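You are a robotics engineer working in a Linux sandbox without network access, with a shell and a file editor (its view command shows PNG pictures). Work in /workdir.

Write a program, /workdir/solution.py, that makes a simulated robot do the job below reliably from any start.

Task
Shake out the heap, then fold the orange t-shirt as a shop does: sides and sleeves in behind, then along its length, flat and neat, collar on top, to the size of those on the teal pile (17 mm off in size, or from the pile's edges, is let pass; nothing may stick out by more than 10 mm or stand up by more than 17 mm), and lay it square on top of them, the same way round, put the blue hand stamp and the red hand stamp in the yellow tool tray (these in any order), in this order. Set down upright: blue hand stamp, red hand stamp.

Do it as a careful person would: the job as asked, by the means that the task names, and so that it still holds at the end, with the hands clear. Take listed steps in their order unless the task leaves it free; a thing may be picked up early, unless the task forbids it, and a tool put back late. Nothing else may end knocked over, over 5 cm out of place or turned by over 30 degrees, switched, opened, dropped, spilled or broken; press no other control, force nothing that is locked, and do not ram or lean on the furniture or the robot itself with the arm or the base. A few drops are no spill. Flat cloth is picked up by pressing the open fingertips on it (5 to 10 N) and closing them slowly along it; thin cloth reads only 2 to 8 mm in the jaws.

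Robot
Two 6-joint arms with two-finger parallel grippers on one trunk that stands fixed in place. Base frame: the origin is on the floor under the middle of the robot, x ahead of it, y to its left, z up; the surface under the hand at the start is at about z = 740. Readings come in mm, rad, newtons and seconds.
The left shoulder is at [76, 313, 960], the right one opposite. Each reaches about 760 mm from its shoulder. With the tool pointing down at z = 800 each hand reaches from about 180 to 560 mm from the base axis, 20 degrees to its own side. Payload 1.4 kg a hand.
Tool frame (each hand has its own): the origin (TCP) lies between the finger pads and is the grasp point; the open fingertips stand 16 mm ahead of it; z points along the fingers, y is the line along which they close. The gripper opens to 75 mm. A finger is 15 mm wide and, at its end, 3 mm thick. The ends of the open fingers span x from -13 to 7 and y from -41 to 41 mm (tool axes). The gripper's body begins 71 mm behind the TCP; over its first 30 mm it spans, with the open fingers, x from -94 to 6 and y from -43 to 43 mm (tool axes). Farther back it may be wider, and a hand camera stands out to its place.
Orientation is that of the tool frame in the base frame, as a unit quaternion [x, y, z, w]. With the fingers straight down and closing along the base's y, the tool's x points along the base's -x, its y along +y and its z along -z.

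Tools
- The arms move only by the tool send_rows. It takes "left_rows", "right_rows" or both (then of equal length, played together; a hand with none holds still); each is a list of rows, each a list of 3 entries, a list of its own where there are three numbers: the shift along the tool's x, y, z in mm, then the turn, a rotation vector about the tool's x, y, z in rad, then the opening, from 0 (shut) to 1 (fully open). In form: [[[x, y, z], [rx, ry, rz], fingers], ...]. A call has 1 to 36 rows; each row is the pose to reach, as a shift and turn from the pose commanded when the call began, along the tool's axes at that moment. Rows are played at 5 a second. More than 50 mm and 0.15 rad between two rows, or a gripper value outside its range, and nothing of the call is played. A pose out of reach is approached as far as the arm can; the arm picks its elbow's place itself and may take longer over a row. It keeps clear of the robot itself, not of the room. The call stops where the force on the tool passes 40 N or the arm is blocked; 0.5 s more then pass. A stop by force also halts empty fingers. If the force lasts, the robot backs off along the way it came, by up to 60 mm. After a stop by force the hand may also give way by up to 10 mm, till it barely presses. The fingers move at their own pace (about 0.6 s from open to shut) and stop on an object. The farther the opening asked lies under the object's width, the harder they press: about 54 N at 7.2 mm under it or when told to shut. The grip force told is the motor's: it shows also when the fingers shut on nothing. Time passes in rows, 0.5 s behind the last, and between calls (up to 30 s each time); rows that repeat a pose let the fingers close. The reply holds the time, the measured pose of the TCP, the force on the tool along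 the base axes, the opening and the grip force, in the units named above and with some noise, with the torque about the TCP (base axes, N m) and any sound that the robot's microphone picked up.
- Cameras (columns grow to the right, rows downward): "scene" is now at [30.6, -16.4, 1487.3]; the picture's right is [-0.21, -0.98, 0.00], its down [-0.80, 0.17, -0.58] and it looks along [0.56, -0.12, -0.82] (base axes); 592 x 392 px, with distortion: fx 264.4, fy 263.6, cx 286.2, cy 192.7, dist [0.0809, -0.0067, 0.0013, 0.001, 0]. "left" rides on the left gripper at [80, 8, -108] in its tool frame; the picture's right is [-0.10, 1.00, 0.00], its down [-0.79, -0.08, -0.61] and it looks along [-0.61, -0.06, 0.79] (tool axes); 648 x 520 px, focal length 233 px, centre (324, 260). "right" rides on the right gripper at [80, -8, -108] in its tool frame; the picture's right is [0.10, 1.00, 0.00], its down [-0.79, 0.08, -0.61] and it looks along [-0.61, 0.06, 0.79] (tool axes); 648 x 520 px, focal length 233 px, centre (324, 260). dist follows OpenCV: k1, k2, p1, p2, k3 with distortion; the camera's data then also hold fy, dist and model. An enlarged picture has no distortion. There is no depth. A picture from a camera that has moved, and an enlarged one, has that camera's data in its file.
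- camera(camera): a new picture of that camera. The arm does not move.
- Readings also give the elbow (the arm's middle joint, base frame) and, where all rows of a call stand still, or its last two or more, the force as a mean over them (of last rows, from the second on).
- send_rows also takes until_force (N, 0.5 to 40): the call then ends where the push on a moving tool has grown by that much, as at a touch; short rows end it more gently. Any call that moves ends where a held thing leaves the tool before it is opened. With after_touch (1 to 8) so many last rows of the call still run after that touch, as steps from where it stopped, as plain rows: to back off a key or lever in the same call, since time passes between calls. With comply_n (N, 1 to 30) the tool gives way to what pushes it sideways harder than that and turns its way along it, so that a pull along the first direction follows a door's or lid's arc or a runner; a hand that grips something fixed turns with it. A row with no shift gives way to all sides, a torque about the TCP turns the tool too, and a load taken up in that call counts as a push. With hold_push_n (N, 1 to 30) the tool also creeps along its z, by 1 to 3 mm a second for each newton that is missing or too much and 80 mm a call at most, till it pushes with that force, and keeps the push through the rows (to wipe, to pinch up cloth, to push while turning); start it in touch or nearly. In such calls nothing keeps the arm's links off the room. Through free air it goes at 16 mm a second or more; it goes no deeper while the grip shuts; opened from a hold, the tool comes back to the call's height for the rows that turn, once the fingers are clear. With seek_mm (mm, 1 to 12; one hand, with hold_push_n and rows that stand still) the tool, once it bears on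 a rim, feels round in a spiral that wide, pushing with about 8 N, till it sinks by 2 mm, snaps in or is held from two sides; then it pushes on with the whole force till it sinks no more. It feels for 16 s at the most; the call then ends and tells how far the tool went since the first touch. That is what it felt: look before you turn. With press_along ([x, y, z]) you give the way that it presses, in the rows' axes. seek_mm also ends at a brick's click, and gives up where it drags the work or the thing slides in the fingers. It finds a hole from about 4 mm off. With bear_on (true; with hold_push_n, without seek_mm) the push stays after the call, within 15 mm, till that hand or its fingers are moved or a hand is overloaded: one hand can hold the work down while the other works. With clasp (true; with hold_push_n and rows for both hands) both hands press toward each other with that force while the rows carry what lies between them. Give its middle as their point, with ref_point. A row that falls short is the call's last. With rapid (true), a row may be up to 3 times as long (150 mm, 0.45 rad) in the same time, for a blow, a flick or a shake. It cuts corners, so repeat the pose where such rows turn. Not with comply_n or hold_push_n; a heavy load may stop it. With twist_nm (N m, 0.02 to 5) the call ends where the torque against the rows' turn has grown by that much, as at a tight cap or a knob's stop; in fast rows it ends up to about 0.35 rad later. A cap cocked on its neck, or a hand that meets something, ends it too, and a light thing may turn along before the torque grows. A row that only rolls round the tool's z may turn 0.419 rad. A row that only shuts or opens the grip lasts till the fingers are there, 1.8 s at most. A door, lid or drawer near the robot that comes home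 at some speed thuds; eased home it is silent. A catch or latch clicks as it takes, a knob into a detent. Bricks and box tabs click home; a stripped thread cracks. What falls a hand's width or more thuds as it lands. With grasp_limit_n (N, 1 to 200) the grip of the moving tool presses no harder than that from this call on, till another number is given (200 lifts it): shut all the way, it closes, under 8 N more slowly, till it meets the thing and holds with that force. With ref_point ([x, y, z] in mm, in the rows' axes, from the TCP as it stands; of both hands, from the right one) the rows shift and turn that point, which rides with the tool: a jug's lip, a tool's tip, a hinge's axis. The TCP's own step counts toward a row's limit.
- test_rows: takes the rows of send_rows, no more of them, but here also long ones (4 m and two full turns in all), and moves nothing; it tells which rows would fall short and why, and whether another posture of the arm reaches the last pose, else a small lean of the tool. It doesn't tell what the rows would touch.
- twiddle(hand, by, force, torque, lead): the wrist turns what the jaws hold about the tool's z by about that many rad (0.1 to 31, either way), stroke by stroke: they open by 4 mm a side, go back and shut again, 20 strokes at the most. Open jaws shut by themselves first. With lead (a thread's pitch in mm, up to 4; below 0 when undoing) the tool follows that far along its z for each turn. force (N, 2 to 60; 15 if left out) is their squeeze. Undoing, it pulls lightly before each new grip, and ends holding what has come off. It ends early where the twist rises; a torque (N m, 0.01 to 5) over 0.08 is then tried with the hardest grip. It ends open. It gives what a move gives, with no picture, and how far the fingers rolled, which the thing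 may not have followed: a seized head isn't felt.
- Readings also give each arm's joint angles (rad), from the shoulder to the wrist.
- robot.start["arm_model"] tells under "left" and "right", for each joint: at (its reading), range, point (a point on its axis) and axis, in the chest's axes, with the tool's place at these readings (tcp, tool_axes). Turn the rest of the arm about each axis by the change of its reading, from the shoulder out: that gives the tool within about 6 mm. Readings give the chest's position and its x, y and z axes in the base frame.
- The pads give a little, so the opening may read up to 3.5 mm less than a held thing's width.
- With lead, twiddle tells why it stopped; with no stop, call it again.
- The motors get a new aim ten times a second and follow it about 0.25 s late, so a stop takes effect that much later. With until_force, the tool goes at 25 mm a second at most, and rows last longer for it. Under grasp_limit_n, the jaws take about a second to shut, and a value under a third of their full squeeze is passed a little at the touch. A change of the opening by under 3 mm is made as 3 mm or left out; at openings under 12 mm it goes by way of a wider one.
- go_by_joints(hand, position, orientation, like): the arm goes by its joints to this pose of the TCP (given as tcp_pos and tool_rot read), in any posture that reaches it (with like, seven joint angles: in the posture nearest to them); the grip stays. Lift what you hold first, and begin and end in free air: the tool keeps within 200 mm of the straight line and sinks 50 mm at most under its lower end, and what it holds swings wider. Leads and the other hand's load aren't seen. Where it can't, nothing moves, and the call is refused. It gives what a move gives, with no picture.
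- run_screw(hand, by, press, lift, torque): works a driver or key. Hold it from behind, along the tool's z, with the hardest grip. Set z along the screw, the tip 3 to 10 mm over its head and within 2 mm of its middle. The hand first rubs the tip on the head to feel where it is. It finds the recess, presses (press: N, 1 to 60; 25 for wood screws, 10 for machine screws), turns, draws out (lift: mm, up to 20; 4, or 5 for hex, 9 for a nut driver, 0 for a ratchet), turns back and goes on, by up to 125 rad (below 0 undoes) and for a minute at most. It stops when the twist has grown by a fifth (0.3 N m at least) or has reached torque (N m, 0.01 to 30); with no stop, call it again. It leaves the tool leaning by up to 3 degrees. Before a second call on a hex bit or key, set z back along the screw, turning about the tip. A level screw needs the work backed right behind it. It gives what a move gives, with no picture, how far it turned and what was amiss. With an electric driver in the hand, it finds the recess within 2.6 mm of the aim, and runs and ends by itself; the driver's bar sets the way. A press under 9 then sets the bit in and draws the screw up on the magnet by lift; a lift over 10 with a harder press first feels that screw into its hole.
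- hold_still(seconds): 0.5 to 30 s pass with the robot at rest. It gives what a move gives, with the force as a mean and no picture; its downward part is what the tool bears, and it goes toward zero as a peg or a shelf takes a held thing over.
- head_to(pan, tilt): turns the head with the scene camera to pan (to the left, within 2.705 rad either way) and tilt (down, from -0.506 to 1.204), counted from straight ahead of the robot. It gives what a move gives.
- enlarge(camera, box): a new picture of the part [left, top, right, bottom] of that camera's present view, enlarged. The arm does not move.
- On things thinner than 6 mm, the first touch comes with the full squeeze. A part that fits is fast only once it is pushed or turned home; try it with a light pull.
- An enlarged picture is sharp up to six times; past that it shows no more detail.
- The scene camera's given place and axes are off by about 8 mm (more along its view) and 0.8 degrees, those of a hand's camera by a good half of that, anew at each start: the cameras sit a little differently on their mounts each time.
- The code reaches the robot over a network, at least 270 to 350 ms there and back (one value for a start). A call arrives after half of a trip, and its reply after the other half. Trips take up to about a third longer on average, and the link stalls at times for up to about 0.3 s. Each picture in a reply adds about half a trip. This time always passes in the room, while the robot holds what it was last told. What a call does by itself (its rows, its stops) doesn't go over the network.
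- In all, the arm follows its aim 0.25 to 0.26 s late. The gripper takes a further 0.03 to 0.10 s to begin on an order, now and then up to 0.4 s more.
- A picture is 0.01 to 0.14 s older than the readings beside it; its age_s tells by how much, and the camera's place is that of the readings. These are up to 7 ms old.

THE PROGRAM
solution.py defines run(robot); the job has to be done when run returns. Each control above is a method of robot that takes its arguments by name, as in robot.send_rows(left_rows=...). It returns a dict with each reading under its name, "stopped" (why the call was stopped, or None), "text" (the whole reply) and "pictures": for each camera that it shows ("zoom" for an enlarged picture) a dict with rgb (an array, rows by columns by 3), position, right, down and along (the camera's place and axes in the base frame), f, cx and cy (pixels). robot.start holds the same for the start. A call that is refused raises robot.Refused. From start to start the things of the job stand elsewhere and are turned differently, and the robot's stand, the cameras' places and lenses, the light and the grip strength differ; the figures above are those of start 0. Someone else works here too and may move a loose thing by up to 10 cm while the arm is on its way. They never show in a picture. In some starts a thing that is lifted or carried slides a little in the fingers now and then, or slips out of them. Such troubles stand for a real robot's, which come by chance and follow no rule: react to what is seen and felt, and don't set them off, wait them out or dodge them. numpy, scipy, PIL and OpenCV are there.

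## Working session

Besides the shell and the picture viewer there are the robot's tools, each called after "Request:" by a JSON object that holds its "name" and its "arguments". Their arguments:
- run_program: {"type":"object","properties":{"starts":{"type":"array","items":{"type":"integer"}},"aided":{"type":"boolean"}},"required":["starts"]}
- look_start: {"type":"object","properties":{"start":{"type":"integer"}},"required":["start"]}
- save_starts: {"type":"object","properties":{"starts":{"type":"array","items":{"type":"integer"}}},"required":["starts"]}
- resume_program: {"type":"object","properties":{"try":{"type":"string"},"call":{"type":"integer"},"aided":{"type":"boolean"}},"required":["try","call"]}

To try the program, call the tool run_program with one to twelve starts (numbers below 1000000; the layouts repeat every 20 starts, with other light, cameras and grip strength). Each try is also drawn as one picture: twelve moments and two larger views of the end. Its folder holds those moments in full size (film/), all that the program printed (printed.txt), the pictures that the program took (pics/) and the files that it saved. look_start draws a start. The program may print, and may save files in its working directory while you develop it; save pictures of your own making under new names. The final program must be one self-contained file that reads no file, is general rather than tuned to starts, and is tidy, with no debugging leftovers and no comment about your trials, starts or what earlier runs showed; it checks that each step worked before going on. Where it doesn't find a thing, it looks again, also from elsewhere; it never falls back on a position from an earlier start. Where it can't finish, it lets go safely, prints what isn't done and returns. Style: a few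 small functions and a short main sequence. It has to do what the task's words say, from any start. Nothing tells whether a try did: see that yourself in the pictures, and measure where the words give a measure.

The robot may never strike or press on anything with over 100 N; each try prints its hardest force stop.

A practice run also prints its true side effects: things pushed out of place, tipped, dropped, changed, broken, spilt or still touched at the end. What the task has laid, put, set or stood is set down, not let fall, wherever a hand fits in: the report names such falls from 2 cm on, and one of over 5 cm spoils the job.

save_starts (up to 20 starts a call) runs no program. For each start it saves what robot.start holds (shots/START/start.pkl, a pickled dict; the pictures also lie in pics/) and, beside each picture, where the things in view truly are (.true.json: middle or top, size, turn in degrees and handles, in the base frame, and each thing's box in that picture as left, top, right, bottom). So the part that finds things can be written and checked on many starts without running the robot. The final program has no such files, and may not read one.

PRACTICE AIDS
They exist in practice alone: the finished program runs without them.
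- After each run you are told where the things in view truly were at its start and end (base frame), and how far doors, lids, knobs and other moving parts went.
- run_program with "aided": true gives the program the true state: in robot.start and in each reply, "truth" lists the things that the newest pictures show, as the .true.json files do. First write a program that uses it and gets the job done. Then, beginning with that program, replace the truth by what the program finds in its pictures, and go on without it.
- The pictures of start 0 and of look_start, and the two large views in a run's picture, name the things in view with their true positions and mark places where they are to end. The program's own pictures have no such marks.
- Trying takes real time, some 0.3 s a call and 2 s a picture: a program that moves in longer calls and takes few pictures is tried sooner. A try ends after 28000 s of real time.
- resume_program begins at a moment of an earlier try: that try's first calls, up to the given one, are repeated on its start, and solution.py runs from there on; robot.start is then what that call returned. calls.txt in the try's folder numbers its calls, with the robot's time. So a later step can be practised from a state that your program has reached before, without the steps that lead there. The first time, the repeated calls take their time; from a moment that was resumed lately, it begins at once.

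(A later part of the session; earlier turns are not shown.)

View /workdir/tmp/sheet0.png

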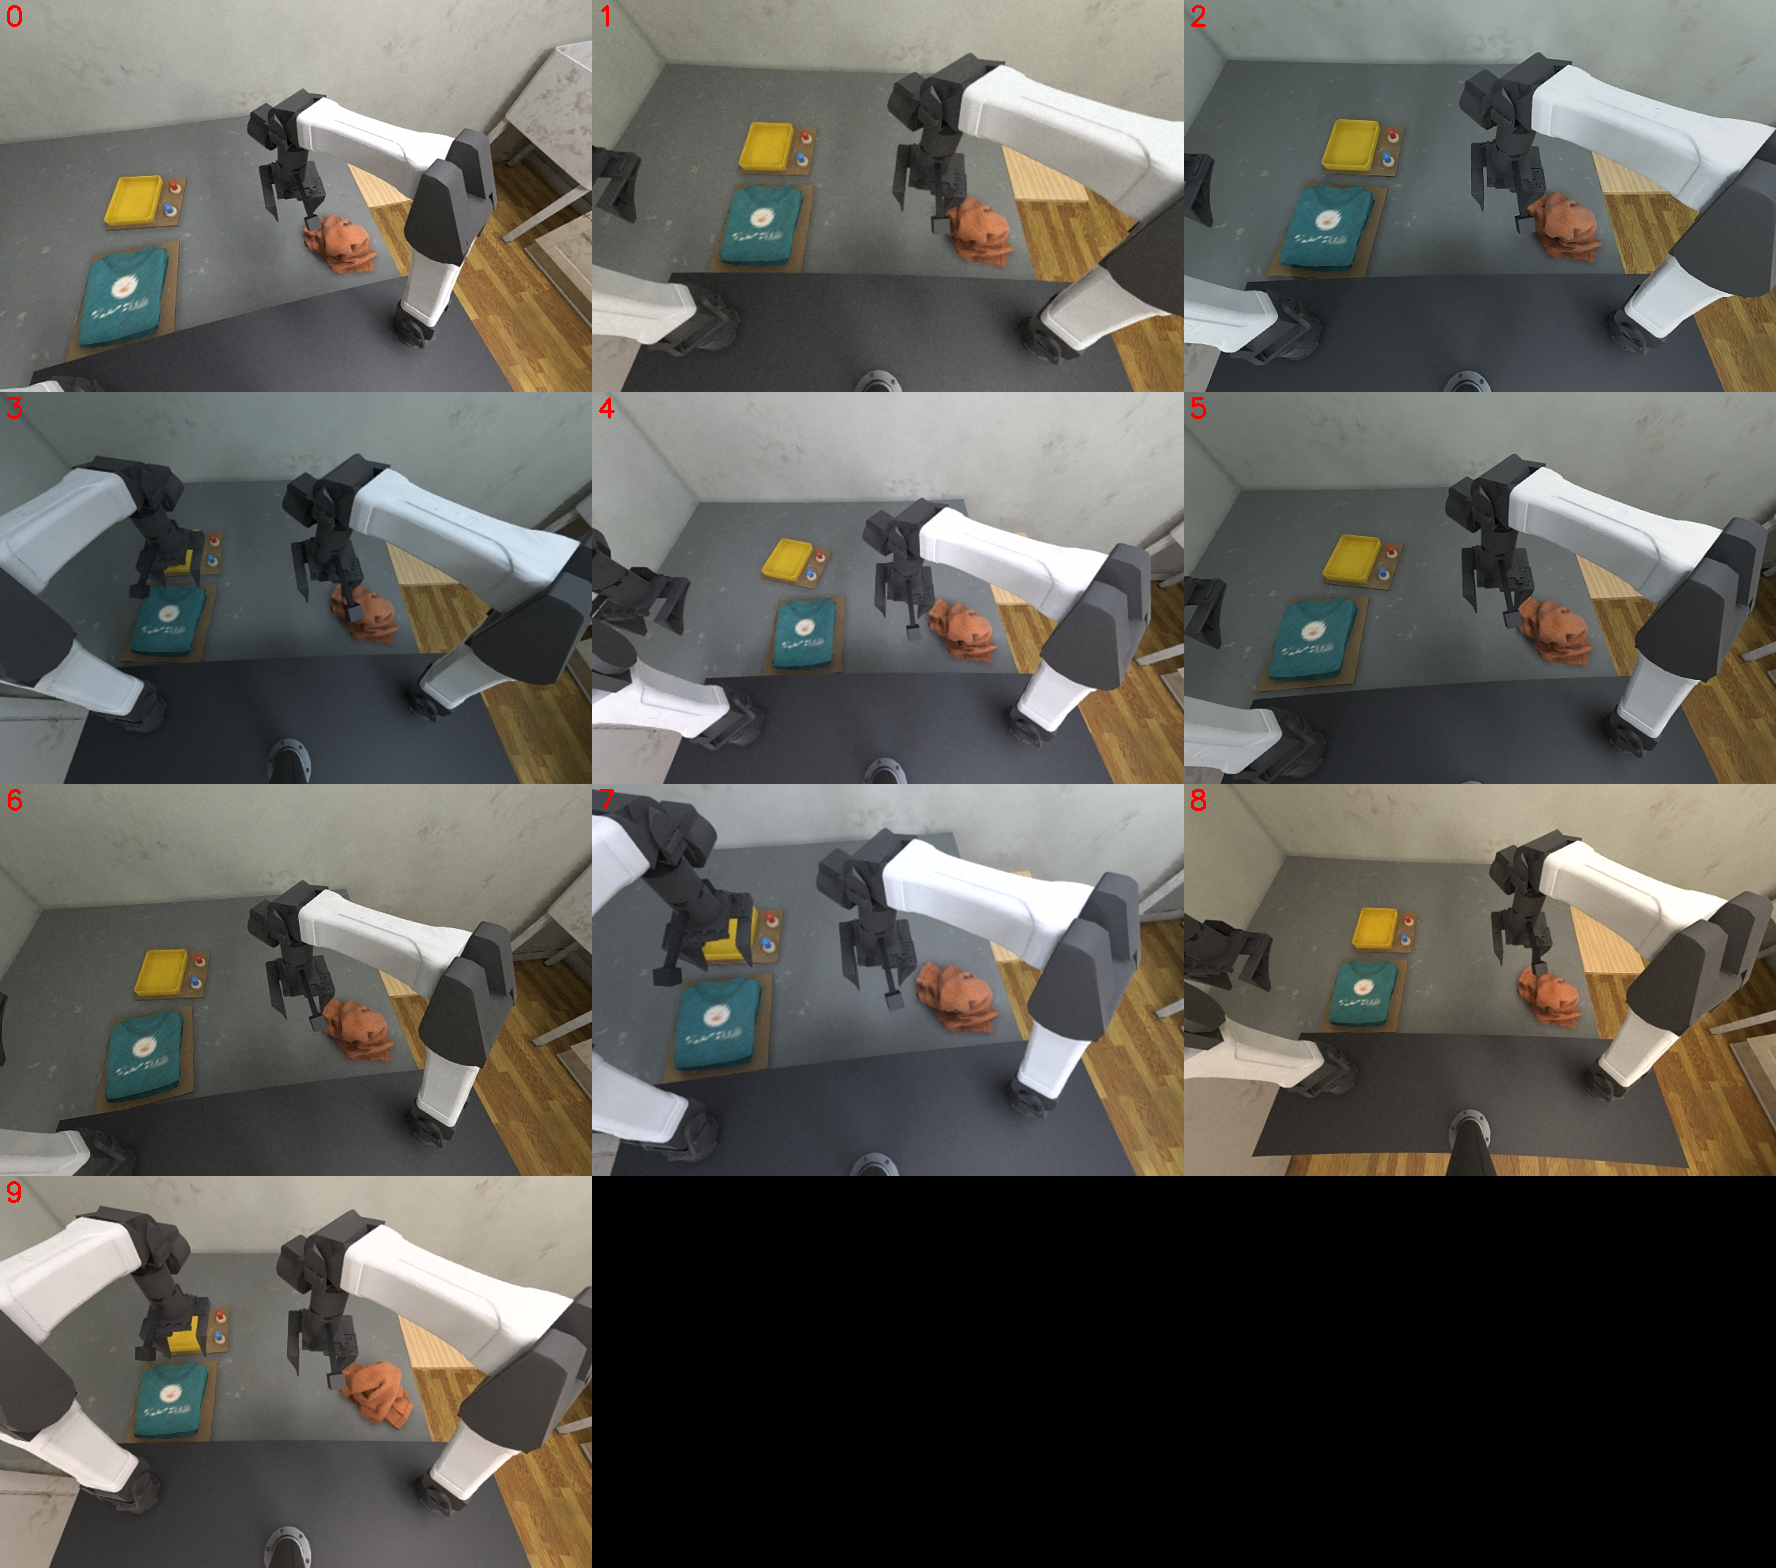

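View /workdir/tmp/sheet1.png

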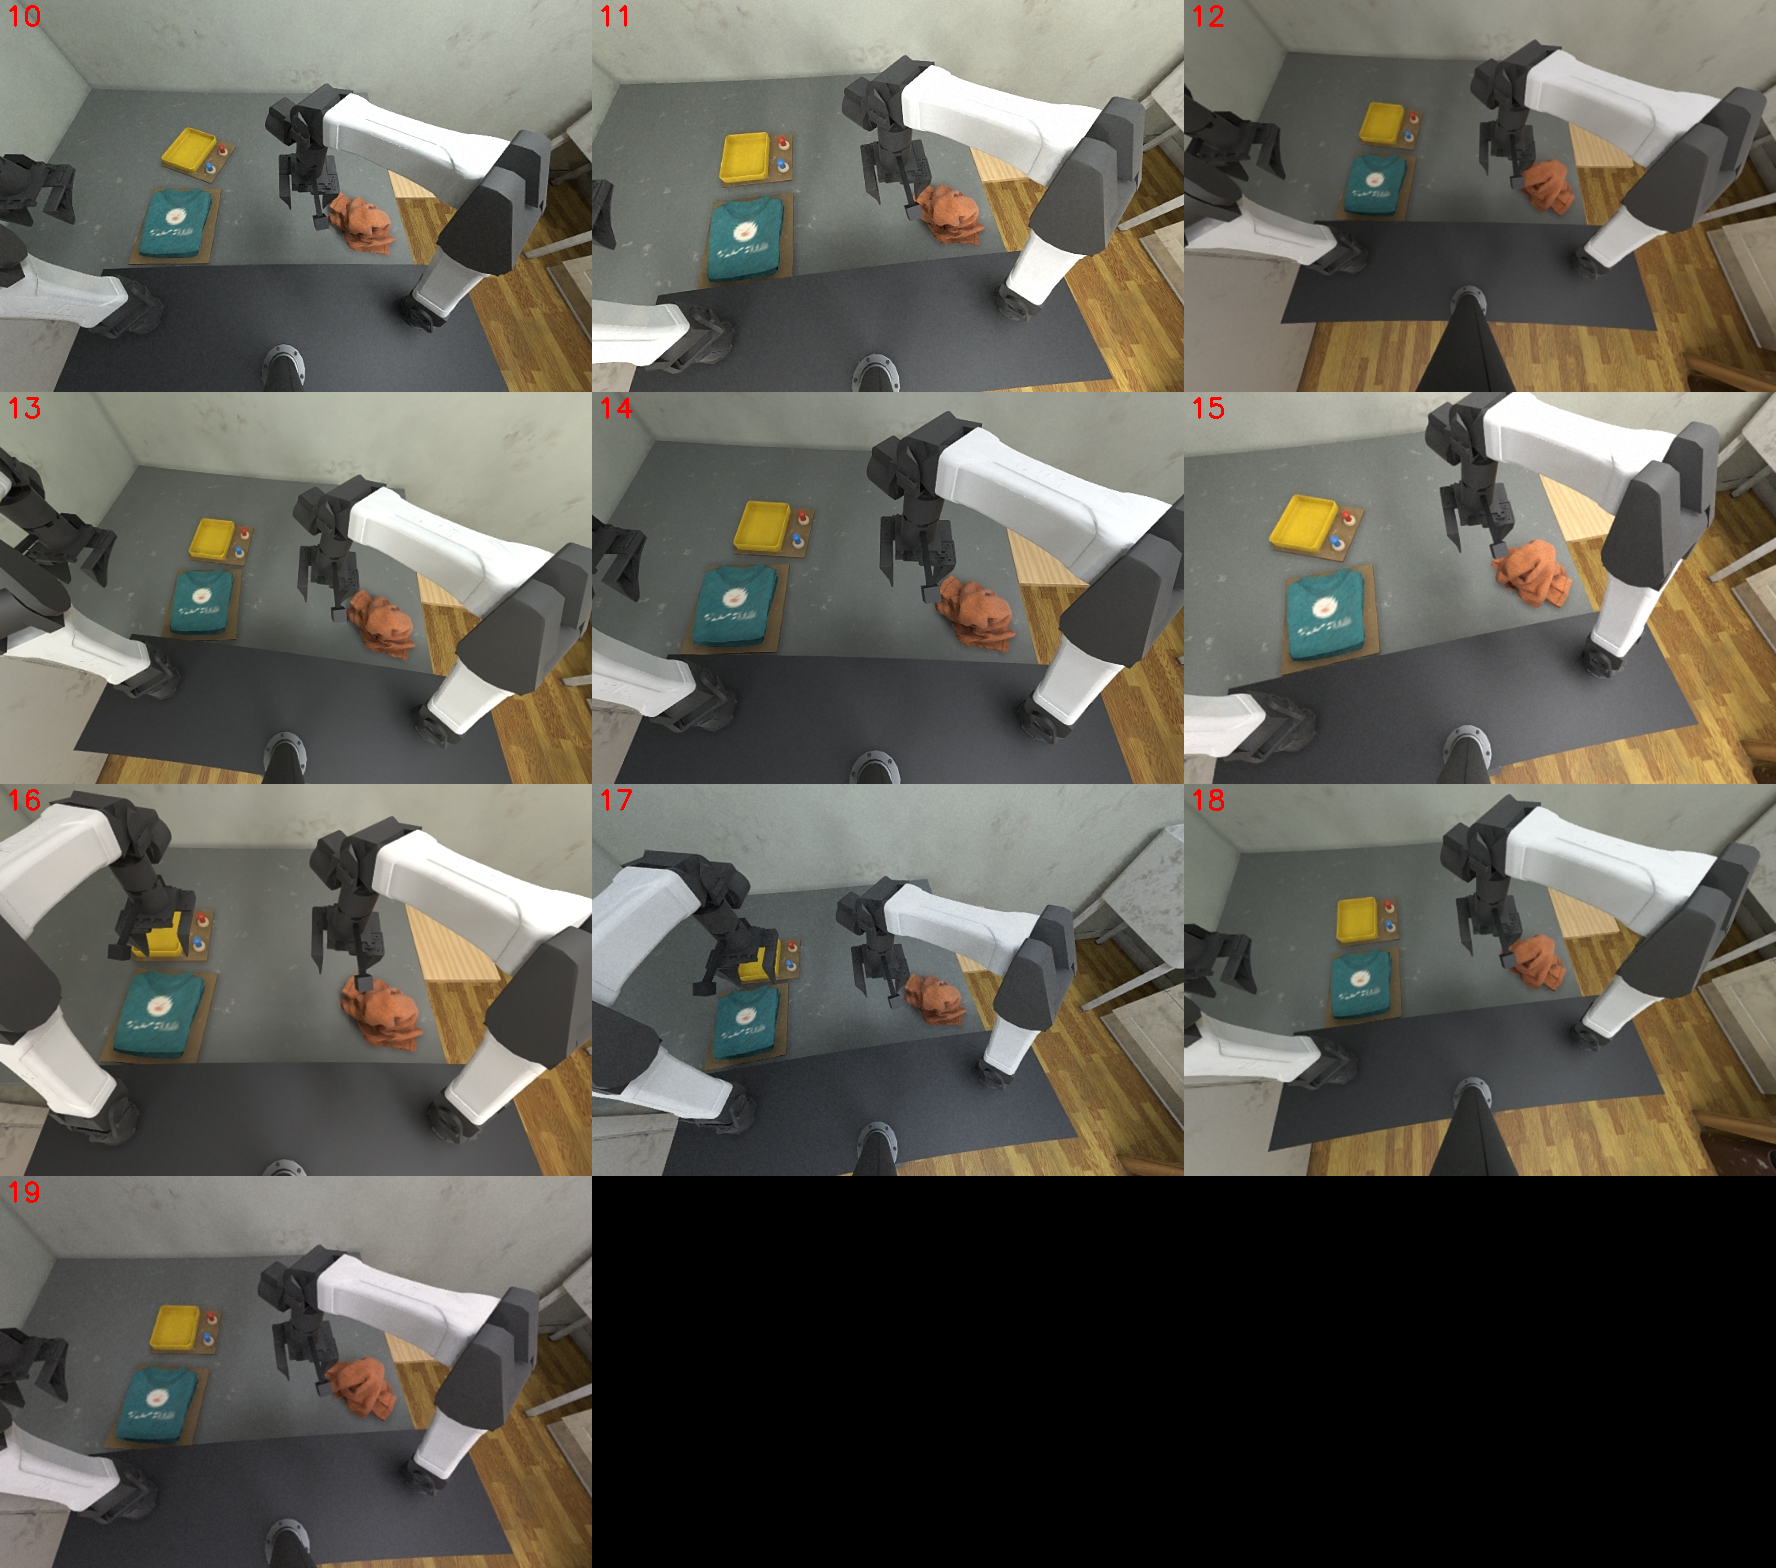

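```bash
cd /workdir; python3 - <<'E'
import pickle, json, numpy as np
for i in range(20):
    s=pickle.load(open(f'shots/{i}/start.pkl','rb'))
    t={}
    for c in ['scene','left','right']:
        for th in json.load(open(f'shots/{i}/pics/000_{c}.true.json'))['things']:
            t[(th['name'],tuple(th.get('centre',th.get('top'))))]=th
    print(i, s['head pan, tilt'], s['left_tcp_pos'], s['right_tcp_pos'], s['chest position'])
    for (n,c),th in sorted(t.items()):
        print('    ',n,c,th.get('size',''),th.get('yaw',''),th.get('lies_open',''),th.get('top_z',''))
E
```

```text
0 [-0.211, 0.956] [242.1, 486.0, 980.2] [315.3, -107.8, 983.0] [-0.0, -0.1, 960.1]
     blue hand stamp (534.0, 236.0, 771.0) [34.0, 34.0, 45.0] -99.0  
     folded teal t-shirt (305.0, 336.0, 759.0) [189.0, 229.0, 21.0] -93.0  
     folded teal t-shirt (311.0, 330.0, 780.0) [189.0, 229.0, 21.0] -91.0  
     orange t-shirt (316.0, -252.0, 772.0)   0.2 851.0
     red hand stamp (623.0, 223.0, 771.0) [34.0, 34.0, 45.0] -99.0  
     shirt pile ware board (308.0, 333.0, 744.0) [230.0, 260.0, 9.0] -92.0  
     tray (601.0, 341.0, 753.0) [124.0, 164.0] -99.0  
1 [0.01, 1.068] [235.4, 494.0, 981.5] [264.4, -76.8, 982.5] [0.1, 0.2, 959.9]
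     blue hand stamp (525.0, 250.0, 771.0) [34.0, 34.0, 45.0] -90.0  
     class ware board (575.0, 330.0, 744.0) [210.0, 190.0, 9.0] -90.0  
     folded teal t-shirt (311.0, 320.0, 759.0) [189.0, 229.0, 21.0] -91.0  
     folded teal t-shirt (318.0, 314.0, 780.0) [189.0, 229.0, 21.0] -88.0  
     orange t-shirt (316.0, -252.0, 772.0)   0.2 851.0
     red hand stamp (615.0, 250.0, 771.0) [34.0, 34.0, 45.0] -90.0  
     shirt pile ware board (315.0, 317.0, 744.0) [230.0, 260.0, 9.0] -89.0  
     tray (575.0, 363.0, 753.0) [124.0, 164.0] -90.0  
     yellow tool tray (575.0, 363.0, 764.0) [130.0, 170.0, 30.0] -90.0  
2 [-0.028, 1.075] [243.3, 487.7, 980.7] [264.3, -74.5, 982.5] [0.2, 0.1, 959.9]
     blue hand stamp (523.0, 226.0, 771.0) [34.0, 34.0, 45.0] -94.0  
     folded teal t-shirt (317.0, 351.0, 759.0) [189.0, 229.0, 21.0] -97.0  
     folded teal t-shirt (322.0, 345.0, 780.0) [189.0, 229.0, 21.0] -95.0  
     orange t-shirt (316.0, -252.0, 772.0)   0.2 851.0
     red hand stamp (613.0, 220.0, 771.0) [34.0, 34.0, 45.0] -94.0  
     shirt pile ware board (320.0, 348.0, 744.0) [230.0, 260.0, 9.0] -96.0  
     tray (580.0, 336.0, 753.0) [124.0, 164.0] -94.0  
     yellow tool tray (580.0, 336.0, 764.0) [130.0, 170.0, 30.0] -94.0  
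3 [-0.047, 1.068] [320.4, 234.9, 982.4] [255.2, -93.8, 1018.3] [-0.1, -0.0, 960.1]
     blue hand stamp (531.0, 246.0, 771.0) [34.0, 34.0, 45.0] -89.0  
     class ware board (580.0, 327.0, 744.0) [210.0, 190.0, 9.0] -89.0  
     folded teal t-shirt (320.0, 352.0, 759.0) [189.0, 229.0, 21.0] -97.0  
     folded teal t-shirt (325.0, 346.0, 780.0) [189.0, 229.0, 21.0] -94.0  
     orange t-shirt (316.0, -252.0, 772.0)   0.2 851.0
     red hand stamp (621.0, 247.0, 771.0) [34.0, 34.0, 45.0] -89.0  
     shirt pile ware board (323.0, 349.0, 744.0) [230.0, 260.0, 9.0] -95.0  
     tray (580.0, 360.0, 753.0) [124.0, 164.0] -89.0  
     yellow tool tray (580.0, 360.0, 764.0) [130.0, 170.0, 30.0] -89.0  
4 [-0.017, 1.005] [237.1, 491.7, 981.2] [268.0, -50.9, 982.6] [0.1, 0.2, 960.1]
     blue hand stamp (533.0, 258.0, 771.0) [34.0, 34.0, 45.0] -105.0  
     folded teal t-shirt (310.0, 244.0, 759.0) [189.0, 229.0, 21.0] -89.0  
     folded teal t-shirt (316.0, 239.0, 780.0) [189.0, 229.0, 21.0] -86.0  
     orange t-shirt (316.0, -252.0, 772.0)   0.2 851.0
     red hand stamp (620.0, 235.0, 771.0) [34.0, 34.0, 45.0] -105.0  
     shirt pile ware board (313.0, 242.0, 744.0) [230.0, 260.0, 9.0] -87.0  
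     tray (610.0, 355.0, 753.0) [124.0, 164.0] -105.0  
5 [-0.058, 1.014] [241.3, 489.4, 980.3] [268.8, -60.9, 1004.9] [-0.1, -0.0, 959.9]
     blue hand stamp (529.0, 245.0, 771.0) [34.0, 34.0, 45.0] -100.0  
     folded teal t-shirt (331.0, 402.0, 759.0) [189.0, 229.0, 21.0] -91.0  
     folded teal t-shirt (337.0, 397.0, 780.0) [189.0, 229.0, 21.0] -89.0  
     orange t-shirt (316.0, -252.0, 772.0)   0.2 851.0
     red hand stamp (618.0, 229.0, 771.0) [34.0, 34.0, 45.0] -100.0  
     shirt pile ware board (335.0, 400.0, 744.0) [230.0, 260.0, 9.0] -90.0  
     tray (599.0, 347.0, 753.0) [124.0, 164.0] -100.0  
     yellow tool tray (599.0, 347.0, 764.0) [130.0, 170.0, 30.0] -100.0  
6 [-0.12, 0.981] [239.5, 483.7, 1018.0] [271.9, -64.7, 986.7] [0.1, -0.0, 960.1]
     blue hand stamp (531.0, 224.0, 771.0) [34.0, 34.0, 45.0] -95.0  
     folded teal t-shirt (316.0, 338.0, 759.0) [189.0, 229.0, 21.0] -86.0  
     folded teal t-shirt (323.0, 333.0, 780.0) [189.0, 229.0, 21.0] -83.0  
     orange t-shirt (316.0, -252.0, 772.0)   0.2 851.0
     red hand stamp (621.0, 217.0, 771.0) [34.0, 34.0, 45.0] -95.0  
     shirt pile ware board (320.0, 336.0, 744.0) [230.0, 260.0, 9.0] -84.0  
     tray (590.0, 333.0, 753.0) [124.0, 164.0] -95.0  
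7 [-0.124, 1.077] [325.2, 225.7, 1014.0] [271.5, -47.8, 982.7] [0.1, -0.2, 960.0]
     blue hand stamp (531.0, 243.0, 771.0) [34.0, 34.0, 45.0] -94.0  
     class ware board (586.0, 320.0, 744.0) [210.0, 190.0, 9.0] -94.0  
     folded teal t-shirt (315.0, 348.0, 759.0) [189.0, 229.0, 21.0] -91.0  
     folded teal t-shirt (321.0, 343.0, 780.0) [189.0, 229.0, 21.0] -88.0  
     orange t-shirt (316.0, -252.0, 772.0)   0.2 851.0
     red hand stamp (621.0, 237.0, 771.0) [34.0, 34.0, 45.0] -94.0  
     shirt pile ware board (318.0, 346.0, 744.0) [230.0, 260.0, 9.0] -89.0  
     tray (589.0, 352.0, 753.0) [124.0, 164.0] -94.0  
     yellow tool tray (589.0, 352.0, 764.0) [130.0, 170.0, 30.0] -94.0  
8 [0.026, 1.114] [237.8, 491.3, 981.2] [318.4, -106.5, 983.1] [0.0, -0.0, 960.0]
     blue hand stamp (525.0, 250.0, 771.0) [34.0, 34.0, 45.0] -90.0  
     class ware board (575.0, 330.0, 744.0) [210.0, 190.0, 9.0] -90.0  
     folded teal t-shirt (315.0, 350.0, 759.0) [189.0, 229.0, 21.0] -91.0  
     folded teal t-shirt (321.0, 344.0, 780.0) [189.0, 229.0, 21.0] -88.0  
     orange t-shirt (316.0, -252.0, 772.0)   0.2 851.0
     red hand stamp (615.0, 250.0, 771.0) [34.0, 34.0, 45.0] -90.0  
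     shirt pile ware board (318.0, 347.0, 744.0) [230.0, 260.0, 9.0] -89.0  
     tray (575.0, 363.0, 753.0) [124.0, 164.0] -90.0  
     yellow tool tray (575.0, 363.0, 764.0) [130.0, 170.0, 30.0] -90.0  
9 [0.003, 1.066] [330.4, 220.4, 983.1] [268.4, -61.1, 1013.2] [-0.1, 0.1, 960.0]
     blue hand stamp (523.0, 226.0, 771.0) [34.0, 34.0, 45.0] -86.0  
     class ware board (566.0, 310.0, 744.0) [210.0, 190.0, 9.0] -86.0  
     folded teal t-shirt (307.0, 337.0, 759.0) [189.0, 229.0, 21.0] -89.0  
     folded teal t-shirt (313.0, 332.0, 780.0) [189.0, 229.0, 21.0] -86.0  
     orange t-shirt (334.0, -258.0, 772.0)   0.21 851.0
     red hand stamp (612.0, 233.0, 771.0) [34.0, 34.0, 45.0] -86.0  
     shirt pile ware board (310.0, 335.0, 744.0) [230.0, 260.0, 9.0] -87.0  
     tray (564.0, 343.0, 753.0) [124.0, 164.0] -86.0  
     yellow tool tray (564.0, 343.0, 764.0) [130.0, 170.0, 30.0] -86.0  
10 [-0.021, 1.049] [240.4, 488.9, 979.9] [268.7, -60.0, 982.4] [-0.0, -0.1, 959.9]
     blue hand stamp (528.0, 260.0, 771.0) [34.0, 34.0, 45.0] -112.0  
     folded teal t-shirt (323.0, 334.0, 759.0) [189.0, 229.0, 21.0] -92.0  
     folded teal t-shirt (330.0, 329.0, 780.0) [189.0, 229.0, 21.0] -90.0  
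     orange t-shirt (316.0, -252.0, 772.0)   0.2 851.0
     red hand stamp (611.0, 226.0, 771.0) [34.0, 34.0, 45.0] -112.0  
     shirt pile ware board (327.0, 332.0, 744.0) [230.0, 260.0, 9.0] -91.0  
     tray (617.0, 345.0, 753.0) [124.0, 164.0] -112.0  
11 [-0.105, 1.086] [239.6, 489.9, 980.9] [267.0, -71.3, 983.0] [-0.0, -0.0, 960.1]
     blue hand stamp (532.0, 234.0, 771.0) [34.0, 34.0, 45.0] -89.0  
     folded teal t-shirt (304.0, 316.0, 759.0) [189.0, 229.0, 21.0] -90.0  
     folded teal t-shirt (311.0, 311.0, 780.0) [189.0, 229.0, 21.0] -87.0  
     orange t-shirt (316.0, -252.0, 772.0)   0.2 851.0
     red hand stamp (622.0, 236.0, 771.0) [34.0, 34.0, 45.0] -89.0  
     shirt pile ware board (308.0, 314.0, 744.0) [230.0, 260.0, 9.0] -88.0  
     tray (580.0, 348.0, 753.0) [124.0, 164.0] -89.0  
     yellow tool tray (580.0, 348.0, 764.0) [130.0, 170.0, 30.0] -89.0  
12 [0.028, 1.187] [242.2, 490.5, 980.1] [263.7, -76.1, 982.6] [0.2, 0.2, 960.0]
     blue hand stamp (522.0, 244.0, 771.0) [34.0, 34.0, 45.0] -96.0  
     class ware board (580.0, 318.0, 744.0) [210.0, 190.0, 9.0] -96.0  
     folded teal t-shirt (318.0, 334.0, 759.0) [189.0, 229.0, 21.0] -94.0  
     folded teal t-shirt (323.0, 328.0, 780.0) [189.0, 229.0, 21.0] -91.0  
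     orange t-shirt (334.0, -258.0, 772.0)   0.21 851.0
     red hand stamp (611.0, 234.0, 771.0) [34.0, 34.0, 45.0] -96.0  
     shirt pile ware board (321.0, 331.0, 744.0) [230.0, 260.0, 9.0] -93.0  
     tray (583.0, 351.0, 753.0) [124.0, 164.0] -96.0  
     yellow tool tray (583.0, 351.0, 764.0) [130.0, 170.0, 30.0] -96.0  
13 [0.131, 1.072] [235.1, 492.6, 1004.1] [268.1, -47.7, 983.2] [-0.0, 0.2, 960.0]
     blue hand stamp (525.0, 250.0, 771.0) [34.0, 34.0, 45.0] -90.0  
     folded teal t-shirt (315.0, 325.0, 759.0) [189.0, 229.0, 21.0] -83.0  
     folded teal t-shirt (322.0, 321.0, 780.0) [189.0, 229.0, 21.0] -80.0  
     orange t-shirt (316.0, -252.0, 772.0)   0.2 851.0
     red hand stamp (615.0, 250.0, 771.0) [34.0, 34.0, 45.0] -90.0  
     shirt pile ware board (319.0, 323.0, 744.0) [230.0, 260.0, 9.0] -82.0  
     tray (575.0, 363.0, 753.0) [124.0, 164.0] -90.0  
     yellow tool tray (575.0, 363.0, 764.0) [130.0, 170.0, 30.0] -90.0  
14 [0.028, 1.077] [236.9, 492.8, 981.3] [269.4, -56.9, 1003.5] [-0.1, 0.1, 960.0]
     blue hand stamp (528.0, 251.0, 771.0) [34.0, 34.0, 45.0] -92.0  
     class ware board (581.0, 329.0, 744.0) [210.0, 190.0, 9.0] -92.0  
     folded teal t-shirt (319.0, 378.0, 759.0) [189.0, 229.0, 21.0] -88.0  
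     folded teal t-shirt (326.0, 373.0, 780.0) [189.0, 229.0, 21.0] -86.0  
     orange t-shirt (316.0, -252.0, 772.0)   0.2 851.0
     red hand stamp (618.0, 248.0, 771.0) [34.0, 34.0, 45.0] -92.0  
     shirt pile ware board (323.0, 376.0, 744.0) [230.0, 260.0, 9.0] -87.0  
     tray (582.0, 362.0, 753.0) [124.0, 164.0] -92.0  
     yellow tool tray (582.0, 362.0, 764.0) [130.0, 170.0, 30.0] -92.0  
15 [-0.206, 1.157] [240.1, 494.6, 981.8] [316.8, -101.3, 983.1] [-0.1, 0.1, 960.1]
     blue hand stamp (531.0, 266.0, 771.0) [34.0, 34.0, 45.0] -112.0  
     folded teal t-shirt (322.0, 295.0, 759.0) [189.0, 229.0, 21.0] -91.0  
     folded teal t-shirt (328.0, 289.0, 780.0) [189.0, 229.0, 21.0] -88.0  
     orange t-shirt (334.0, -258.0, 772.0)   0.21 851.0
     red hand stamp (614.0, 232.0, 771.0) [34.0, 34.0, 45.0] -112.0  
     shirt pile ware board (325.0, 292.0, 744.0) [230.0, 260.0, 9.0] -89.0  
     tray (621.0, 352.0, 753.0) [124.0, 164.0] -112.0  
16 [-0.01, 1.075] [357.7, 235.9, 982.7] [314.0, -115.6, 983.1] [0.1, 0.0, 960.2]
     blue hand stamp (525.0, 250.0, 771.0) [34.0, 34.0, 45.0] -90.0  
     class ware board (575.0, 330.0, 744.0) [210.0, 190.0, 9.0] -90.0  
     folded teal t-shirt (314.0, 318.0, 759.0) [189.0, 229.0, 21.0] -97.0  
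     folded teal t-shirt (319.0, 312.0, 780.0) [189.0, 229.0, 21.0] -94.0  
     orange t-shirt (316.0, -252.0, 772.0)   0.2 851.0
     red hand stamp (615.0, 250.0, 771.0) [34.0, 34.0, 45.0] -90.0  
     shirt pile ware board (317.0, 315.0, 744.0) [230.0, 260.0, 9.0] -95.0  
     tray (575.0, 363.0, 753.0) [124.0, 164.0] -90.0  
     yellow tool tray (575.0, 363.0, 764.0) [130.0, 170.0, 30.0] -90.0  
17 [-0.141, 1.052] [319.7, 236.1, 1016.2] [266.6, -55.8, 983.1] [0.1, -0.1, 959.9]
     blue hand stamp (525.0, 250.0, 771.0) [34.0, 34.0, 45.0] -90.0  
     class ware board (575.0, 330.0, 744.0) [210.0, 190.0, 9.0] -90.0  
     folded teal t-shirt (327.0, 375.0, 759.0) [189.0, 229.0, 21.0] -89.0  
     folded teal t-shirt (334.0, 369.0, 780.0) [189.0, 229.0, 21.0] -87.0  
     orange t-shirt (316.0, -252.0, 772.0)   0.2 851.0
     red hand stamp (615.0, 250.0, 771.0) [34.0, 34.0, 45.0] -90.0  
     shirt pile ware board (331.0, 372.0, 744.0) [230.0, 260.0, 9.0] -88.0  
     tray (575.0, 363.0, 753.0) [124.0, 164.0] -90.0  
     yellow tool tray (575.0, 363.0, 764.0) [130.0, 170.0, 30.0] -90.0  
18 [-0.127, 1.201] [241.0, 489.8, 981.3] [260.4, -78.4, 1010.1] [-0.0, -0.1, 959.9]
     blue hand stamp (531.0, 231.0, 771.0) [34.0, 34.0, 45.0] -87.0  
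     class ware board (577.0, 314.0, 744.0) [210.0, 190.0, 9.0] -87.0  
     folded teal t-shirt (318.0, 319.0, 759.0) [189.0, 229.0, 21.0] -89.0  
     folded teal t-shirt (324.0, 314.0, 780.0) [189.0, 229.0, 21.0] -87.0  
     orange t-shirt (334.0, -258.0, 772.0)   0.21 851.0
     red hand stamp (621.0, 235.0, 771.0) [34.0, 34.0, 45.0] -87.0  
     shirt pile ware board (321.0, 317.0, 744.0) [230.0, 260.0, 9.0] -88.0  
     tray (576.0, 347.0, 753.0) [124.0, 164.0] -87.0  
     yellow tool tray (576.0, 347.0, 764.0) [130.0, 170.0, 30.0] -87.0  
19 [-0.077, 1.075] [247.2, 486.9, 980.4] [268.1, -62.1, 982.6] [0.0, -0.1, 960.1]
     blue hand stamp (532.0, 223.0, 771.0) [34.0, 34.0, 45.0] -95.0  
     class ware board (588.0, 299.0, 744.0) [210.0, 190.0, 9.0] -95.0  
     folded teal t-shirt (313.0, 349.0, 759.0) [189.0, 229.0, 21.0] -99.0  
     folded teal t-shirt (319.0, 343.0, 780.0) [189.0, 229.0, 21.0] -96.0  
     orange t-shirt (334.0, -258.0, 772.0)   0.21 851.0
     red hand stamp (622.0, 216.0, 771.0) [34.0, 34.0, 45.0] -95.0  
     shirt pile ware board (316.0, 346.0, 744.0) [230.0, 260.0, 9.0] -98.0  
     tray (591.0, 332.0, 753.0) [124.0, 164.0] -95.0  
     yellow tool tray (591.0, 332.0, 764.0) [130.0, 170.0, 30.0] -95.0  
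```

```bash
cd /workdir; which gcc cc g++ clang tcc rustc ffmpeg; python3 -c "import numba" ; python3 -c "import matplotlib"; python3 -c "import skimage"; python3 -c "import sklearn"; python3 -c "import torch"; ls $(python3 -c "import site;print(site.getsitepackages()[0])")
cat > tmp/geo.py <<'E'
import numpy as np, cv2
def project(p, P):
    P=np.asarray(P,float); d=P-p['position']
    z=d@p['along']; x=d@p['right']/z; y=d@p['down']/z
    if p.get('dist') is not None:
        k1,k2,p1,p2,k3=p['dist']; r=x*x+y*y; g=1+k1*r+k2*r*r+k3*r**3
        x,y=x*g+2*p1*x*y+p2*(r+2*x*x), y*g+p1*(r+2*y*y)+2*p2*x*y
    return np.stack([p['cx']+p['f']*x,p['cy']+p.get('fy',p['f'])*y],-1)
def ortho(p,x0,x1,y0,y1,z,s=1.0):
    xs=np.arange(x1,x0,-s); ys=np.arange(y1,y0,-s)
    X,Y=np.meshgrid(xs,ys,indexing='ij')
    uv=project(p,np.stack([X,Y,np.full_like(X,z)],-1)).astype(np.float32)
    return cv2.remap(p['rgb'],uv[...,0],uv[...,1],cv2.INTER_CUBIC)
def grid(im,x0,x1,y0,y1,s=1.0,step=100):
    im=im.copy()
    for x in range(int(np.ceil(x0/step))*step,int(x1)+1,step):
        r=int((x1-x)/s); cv2.line(im,(0,r),(im.shape[1],r),(255,255,255),1); cv2.putText(im,str(x),(2,r-2),0,.4,(0,255,255),1)
    for y in range(int(np.ceil(y0/step))*step,int(y1)+1,step):
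        c=int((y1-y)/s); cv2.line(im,(c,0),(c,im.shape[0]),(255,255,255),1); cv2.putText(im,str(y),(c+2,12),0,.4,(0,255,255),1)
    return im
E
python3 - <<'E'
import sys; sys.path.insert(0,'tmp')
from geo import *
import pickle
s=pickle.load(open('shots/8/start.pkl','rb'))
b=(-200,1200,-800,1000)
im=ortho(s['pictures']['scene'],*b,740,1.5)
cv2.imwrite('tmp/o.png',grid(im[...,::-1],*b,1.5))
E
```

```text
OpenGL
PIL
__pycache__
absl
absl_py-2.2.2.dist-info
etils
etils-1.12.0.dist-info
fsspec
fsspec-2024.12.0.dist-info
glfw
glfw-2.10.0.dist-info
importlib_resources
importlib_resources-6.4.4.dist-info
mujoco
mujoco-3.10.0.dist-info
mujoco.libs
numpy
numpy-2.3.5.dist-info
numpy.libs
pillow-12.3.0.dist-info
pillow.libs
pyopengl-3.1.10.dist-info
scipy
scipy-1.16.1.dist-info
scipy.libs
typing_extensions-4.15.0.dist-info
typing_extensions.py
zipp
zipp-3.21.0.dist-infowhich: no gcc in (/usr/local/sbin:/usr/local/bin:/usr/sbin:/usr/bin:/sbin:/bin)
which: no cc in (/usr/local/sbin:/usr/local/bin:/usr/sbin:/usr/bin:/sbin:/bin)
which: no g++ in (/usr/local/sbin:/usr/local/bin:/usr/sbin:/usr/bin:/sbin:/bin)
which: no clang in (/usr/local/sbin:/usr/local/bin:/usr/sbin:/usr/bin:/sbin:/bin)
which: no tcc in (/usr/local/sbin:/usr/local/bin:/usr/sbin:/usr/bin:/sbin:/bin)
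which: no rustc in (/usr/local/sbin:/usr/local/bin:/usr/sbin:/usr/bin:/sbin:/bin)
which: no ffmpeg in (/usr/local/sbin:/usr/local/bin:/usr/sbin:/usr/bin:/sbin:/bin)
Traceback (most recent call last):
  File "<string>", line 1, in <module>
    import numba
ModuleNotFoundError: No module named 'numba'
Traceback (most recent call last):
  File "<string>", line 1, in <module>
    import matplotlib
ModuleNotFoundError: No module named 'matplotlib'
Traceback (most recent call last):
  File "<string>", line 1, in <module>
    import skimage
ModuleNotFoundError: No module named 'skimage'
Traceback (most recent call last):
  File "<string>", line 1, in <module>
    import sklearn
ModuleNotFoundError: No module named 'sklearn'
Traceback (most recent call last):
  File "<string>", line 1, in <module>
    import torch
ModuleNotFoundError: No module named 'torch'
```

View /workdir/tmp/o.png

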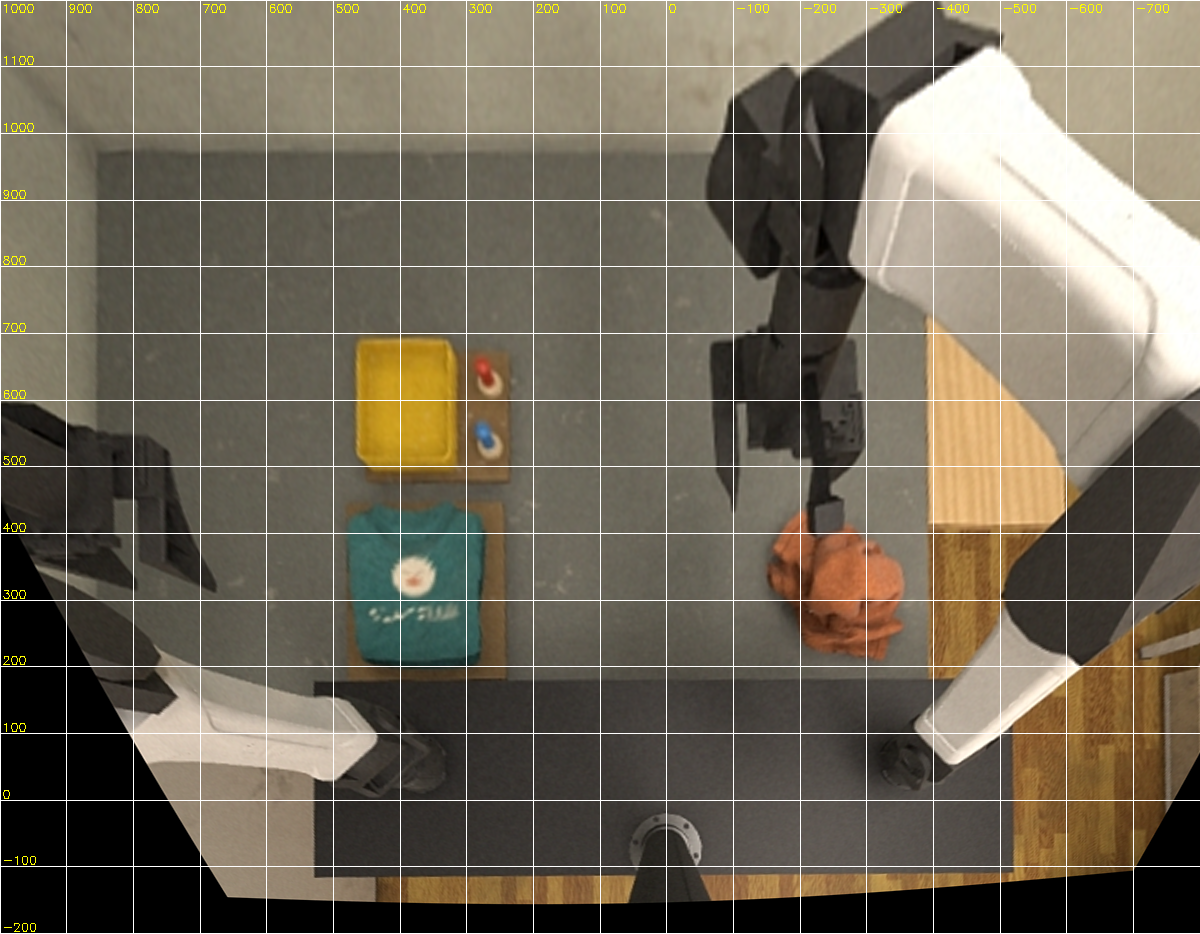

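```bash
cd /workdir; mkdir -p exp; cat > exp/lib0.py <<'E'
import time, pickle
import numpy as np, cv2
from scipy.spatial.transform import Rotation as Rot

def pose_rot(yaw=0.0, lean=0.0, roll=0.0):
    """tool pointing down, leaning outward by lean along heading yaw, rolled about its own z"""
    return Rot.from_euler('z', yaw) * Rot.from_euler('y', np.pi - lean) * Rot.from_euler('z', roll)

class Bot:
    def __init__(s, robot):
        s.r = robot; s.last = robot.start; s.log = []
        s.cmd = {h: (np.array(s.last[h+'_tcp_pos']), Rot.from_quat(s.last[h+'_tool_rot'])) for h in ('left','right')}
        s.grip = {'left':1.0,'right':1.0}
    def call(s, name, **k):
        t=time.time()
        o = getattr(s.r, name)(**k)
        if 'left_tcp_pos' in o: s.last = o
        s.log.append((name, o)); 
        print(f'[{len(s.log)}] {name} real {time.time()-t:.1f}s t={o.get("time")} stop={o.get("stopped")} pics={list(o.get("pictures",{}))}')
        return o
    def show(s, h):
        o=s.last; p,r=s.cmd[h]
        print('   ',h,'cmd',p.round(1),'pos',o[h+'_tcp_pos'],'rot err',np.degrees((Rot.from_quat(o[h+'_tool_rot'])*r.inv()).as_rotvec()).round(1),'F',o[h+'_wrist_force'],'gap',o[h+'_finger_gap'],o[h+'_finger_force'],'q',o[h+'_joint angles'])
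    def move(s, step=40, turn=0.12, hold=0, n=None, opts={}, **goals):
        need=1
        for h,(p,r,g) in goals.items():
            p0,r0=s.cmd[h]
            p=p0 if p is None else np.array(p,float); r=r0 if r is None else r; g=s.grip[h] if g is None else g
            goals[h]=(p,r,g)
            need=max(need,int(np.ceil(np.linalg.norm(p-p0)/step)),int(np.ceil((r0.inv()*r).magnitude()/turn)))
        n=max(n or 1,need)
        rows={}
        for h,(p,r,g) in goals.items():
            p0,r0=s.cmd[h]; d=r0.inv().apply(p-p0); w=(r0.inv()*r).as_rotvec()
            rows[h+'_rows']=[[list(d*min(1,i/n)),list(w*min(1,i/n)),float(s.grip[h]+(g-s.grip[h])*min(1,i/n))] for i in range(1,n+hold+1)]
        o=s.call('send_rows',**rows,**opts)
        for h,(p,r,g) in goals.items():
            s.cmd[h]=(p,r); s.grip[h]=g; s.show(h)
        return o
    def save(s):
        pickle.dump(s.log,open('log.pkl','wb'))
E
cat exp/lib0.py > solution.py; cat >> solution.py <<'E'
def run(robot):
    b=Bot(robot)
    o=b.move(right=([250,-520,980],pose_rot(-0.8),1.0))
    print(o['text'])
    o=b.call('head_to',pan=0.0,tilt=1.1); print(o['text'])
    o=b.call('camera',camera='scene'); print(o['text'])
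    o=b.call('enlarge',camera='scene',box=[330,160,450,280]); print(o['text'])
    o=b.call('enlarge',camera='scene',box=[110,160,230,280])
    o=b.call('enlarge',camera='scene',box=[200,80,460,290])
    b.move(right=([316,-262,900],pose_rot(0.0),1.0))
    b.move(right=([316,-262,815],None,1.0),step=20)
    o=b.move(right=(None,None,0.0),n=4,hold=2); print(o['text'])
    b.move(right=([330,-200,980],None,0.0))
    o=b.move(right=([400,-50,1350],pose_rot(0.6,1.5),0.0),hold=3); print(o['text'])
    b.call('head_to',pan=0.0,tilt=0.8)
    o=b.call('hold_still',seconds=2)
    b.call('camera',camera='scene')
    b.call('camera',camera='left')
    b.call('camera',camera='right')
    b.save()
E
```

```text
(no output)
```

Request:
{"name": "run_program", "arguments": {"starts": [0], "aided": true}}

```text
start 0: the program ran to its end; ended at 26 s after 16 calls; force stops 0; side effects: te shirt is still touched; picture: runs/003_start0/film.png
truly, at the start (base frame, mm): orange t-shirt middle [316.0, -252.0, 772.0], its own corners (two of the hem, then the upper outer ends) [[320.0, -331.0, 741.0], [311.0, -259.0, 741.0], [414.0, -203.0, 741.0], [239.0, -307.0, 741.0]], the middle of its top edge [338.0, -168.0, 745.0], 20% lying open; blue hand stamp middle [534.0, 236.0, 771.0], turned -99.0 degrees; tray top [601.0, 341.0, 753.0], turned -99.0 degrees; red hand stamp middle [623.0, 223.0, 771.0], turned -99.0 degrees; folded teal t-shirt middle [311.0, 330.0, 780.0], turned -91.0 degrees; folded teal t-shirt middle [305.0, 336.0, 759.0], turned -93.0 degrees; shirt pile ware board middle [308.0, 333.0, 744.0], turned -92.0 degrees
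truly, at the end (base frame, mm): orange t-shirt middle [418.0, -39.0, 1228.0], its own corners (two of the hem, then the upper outer ends) [[482.0, -74.0, 1242.0], [392.0, 36.0, 1211.0], [391.0, 18.0, 1060.0], [468.0, -46.0, 1119.0]], the middle of its top edge [410.0, -83.0, 1099.0], 11% lying open; blue hand stamp middle [534.0, 236.0, 771.0], turned -99.0 degrees; tray top [601.0, 341.0, 753.0], turned -99.0 degrees; red hand stamp middle [623.0, 223.0, 771.0], turned -99.0 degrees; folded teal t-shirt middle [311.0, 330.0, 780.0], turned -91.0 degrees; folded teal t-shirt middle [305.0, 336.0, 759.0], turned -93.0 degrees; shirt pile ware board middle [308.0, 333.0, 744.0], turned -92.0 degrees
.122, 0.314, 0.0, 2.152, 0.67, 1.567, 0.122]
time: 14.0
left_tcp_pos: [242.1, 486.0, 980.2]
left_tool_rot: [-0.003, 1.0, 0.005, 0.0]
left_wrist_force: [0.4, -0.1, -0.7]
left_mean force: [0.05, 0.02, 0.04]
left_ft_torque: [-0.01, 0.03, -0.01]
left_finger_gap: 75.0
left_finger_force: 0.0
left_joint angles: [-0.684, 0.073, 0.0, 1.749, 1.314, 1.58, -0.679]
left_elbow: [90.0, 325.1, 1223.0]
right_tcp_pos: [316.4, -262.4, 816.8]
right_tool_rot: [-0.001, 1.0, 0.002, 0.002]
right_wrist_force: [-0.7, 0.1, 0.6]
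right_mean force: [-0.01, 0.07, 0.56]
right_ft_torque: [0.02, -0.01, -0.01]
right_finger_gap: 3.8
right_finger_force: 54.2
right_joint angles: [0.122, 0.314, 0.0, 2.152, 0.67, 1.567, 0.122]
right_elbow: [161.0, -288.0, 1210.9]
right joints allow a turn about the tool's z of: [1.92, -2.269]
chest position: [-0.0, -0.1, 960.1]
chest axes: [[1.0, 0.0, 0.0], [0.0, 1.0, 0.0], [0.0, 0.0, 1.0]]
head pan, tilt: [0.002, 1.1]
[10] send_rows real 10.7s t=15.8 stop=None pics=[]
    right cmd [ 330. -200.  980.] pos [330.7, -202.7, 977.5] rot err [0.3 0.1 0.3] F [-0.9, -0.7, -1.5] gap 3.8 54.1 q [0.298, 0.218, 0.0, 1.593, 1.33, 1.566, 0.293]
[11] send_rows real 21.0s t=20.1 stop=None pics=[]
    right cmd [ 400.  -50. 1350.] pos [401.0, -54.6, 1343.4] rot err [-0.6  1.6 -1.1] F [0.3, -1.2, -0.8] gap 3.8 54.5 q [0.649, -0.01, 0.0, 0.983, 0.7, 1.637, 0.014]
time: 20.1
left_tcp_pos: [242.1, 486.0, 980.2]
left_tool_rot: [-0.003, 1.0, 0.005, 0.0]
left_wrist_force: [-0.7, 0.1, -0.1]
left_mean force: [-0.1, -0.09, 0.0]
left_ft_torque: [0.01, 0.01, 0.0]
left_finger_gap: 75.0
left_finger_force: 0.2
left_joint angles: [-0.684, 0.073, 0.0, 1.749, 1.314, 1.58, -0.679]
left_elbow: [90.0, 325.1, 1223.0]
right_tcp_pos: [401.0, -54.6, 1343.4]
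right_tool_rot: [-0.21, 0.711, 0.194, 0.642]
right_wrist_force: [0.3, -1.2, -0.8]
right_mean force: [0.01, -0.17, -1.03]
right_ft_torque: [0.0, 0.09, -0.08]
right_finger_gap: 3.8
right_finger_force: 54.5
right_joint angles: [0.649, -0.01, 0.0, 0.983, 0.7, 1.637, 0.014]
right_elbow: [74.0, -289.9, 1224.1]
right joints allow a turn about the tool's z of: [1.92, -1.92]
chest position: [-0.0, -0.1, 960.1]
chest axes: [[1.0, 0.0, 0.0], [0.0, 1.0, 0.0], [0.0, 0.0, 1.0]]
head pan, tilt: [0.002, 1.1]
[12] head_to real 7.6s t=21.6 stop=None pics=[]
[13] hold_still real 14.8s t=24.5 stop=None pics=[]
[14] camera real 2.3s t=None stop=None pics=['scene']
[15] camera real 2.8s t=None stop=None pics=['left']
[16] camera real 3.1s t=None stop=None pics=['right']
```

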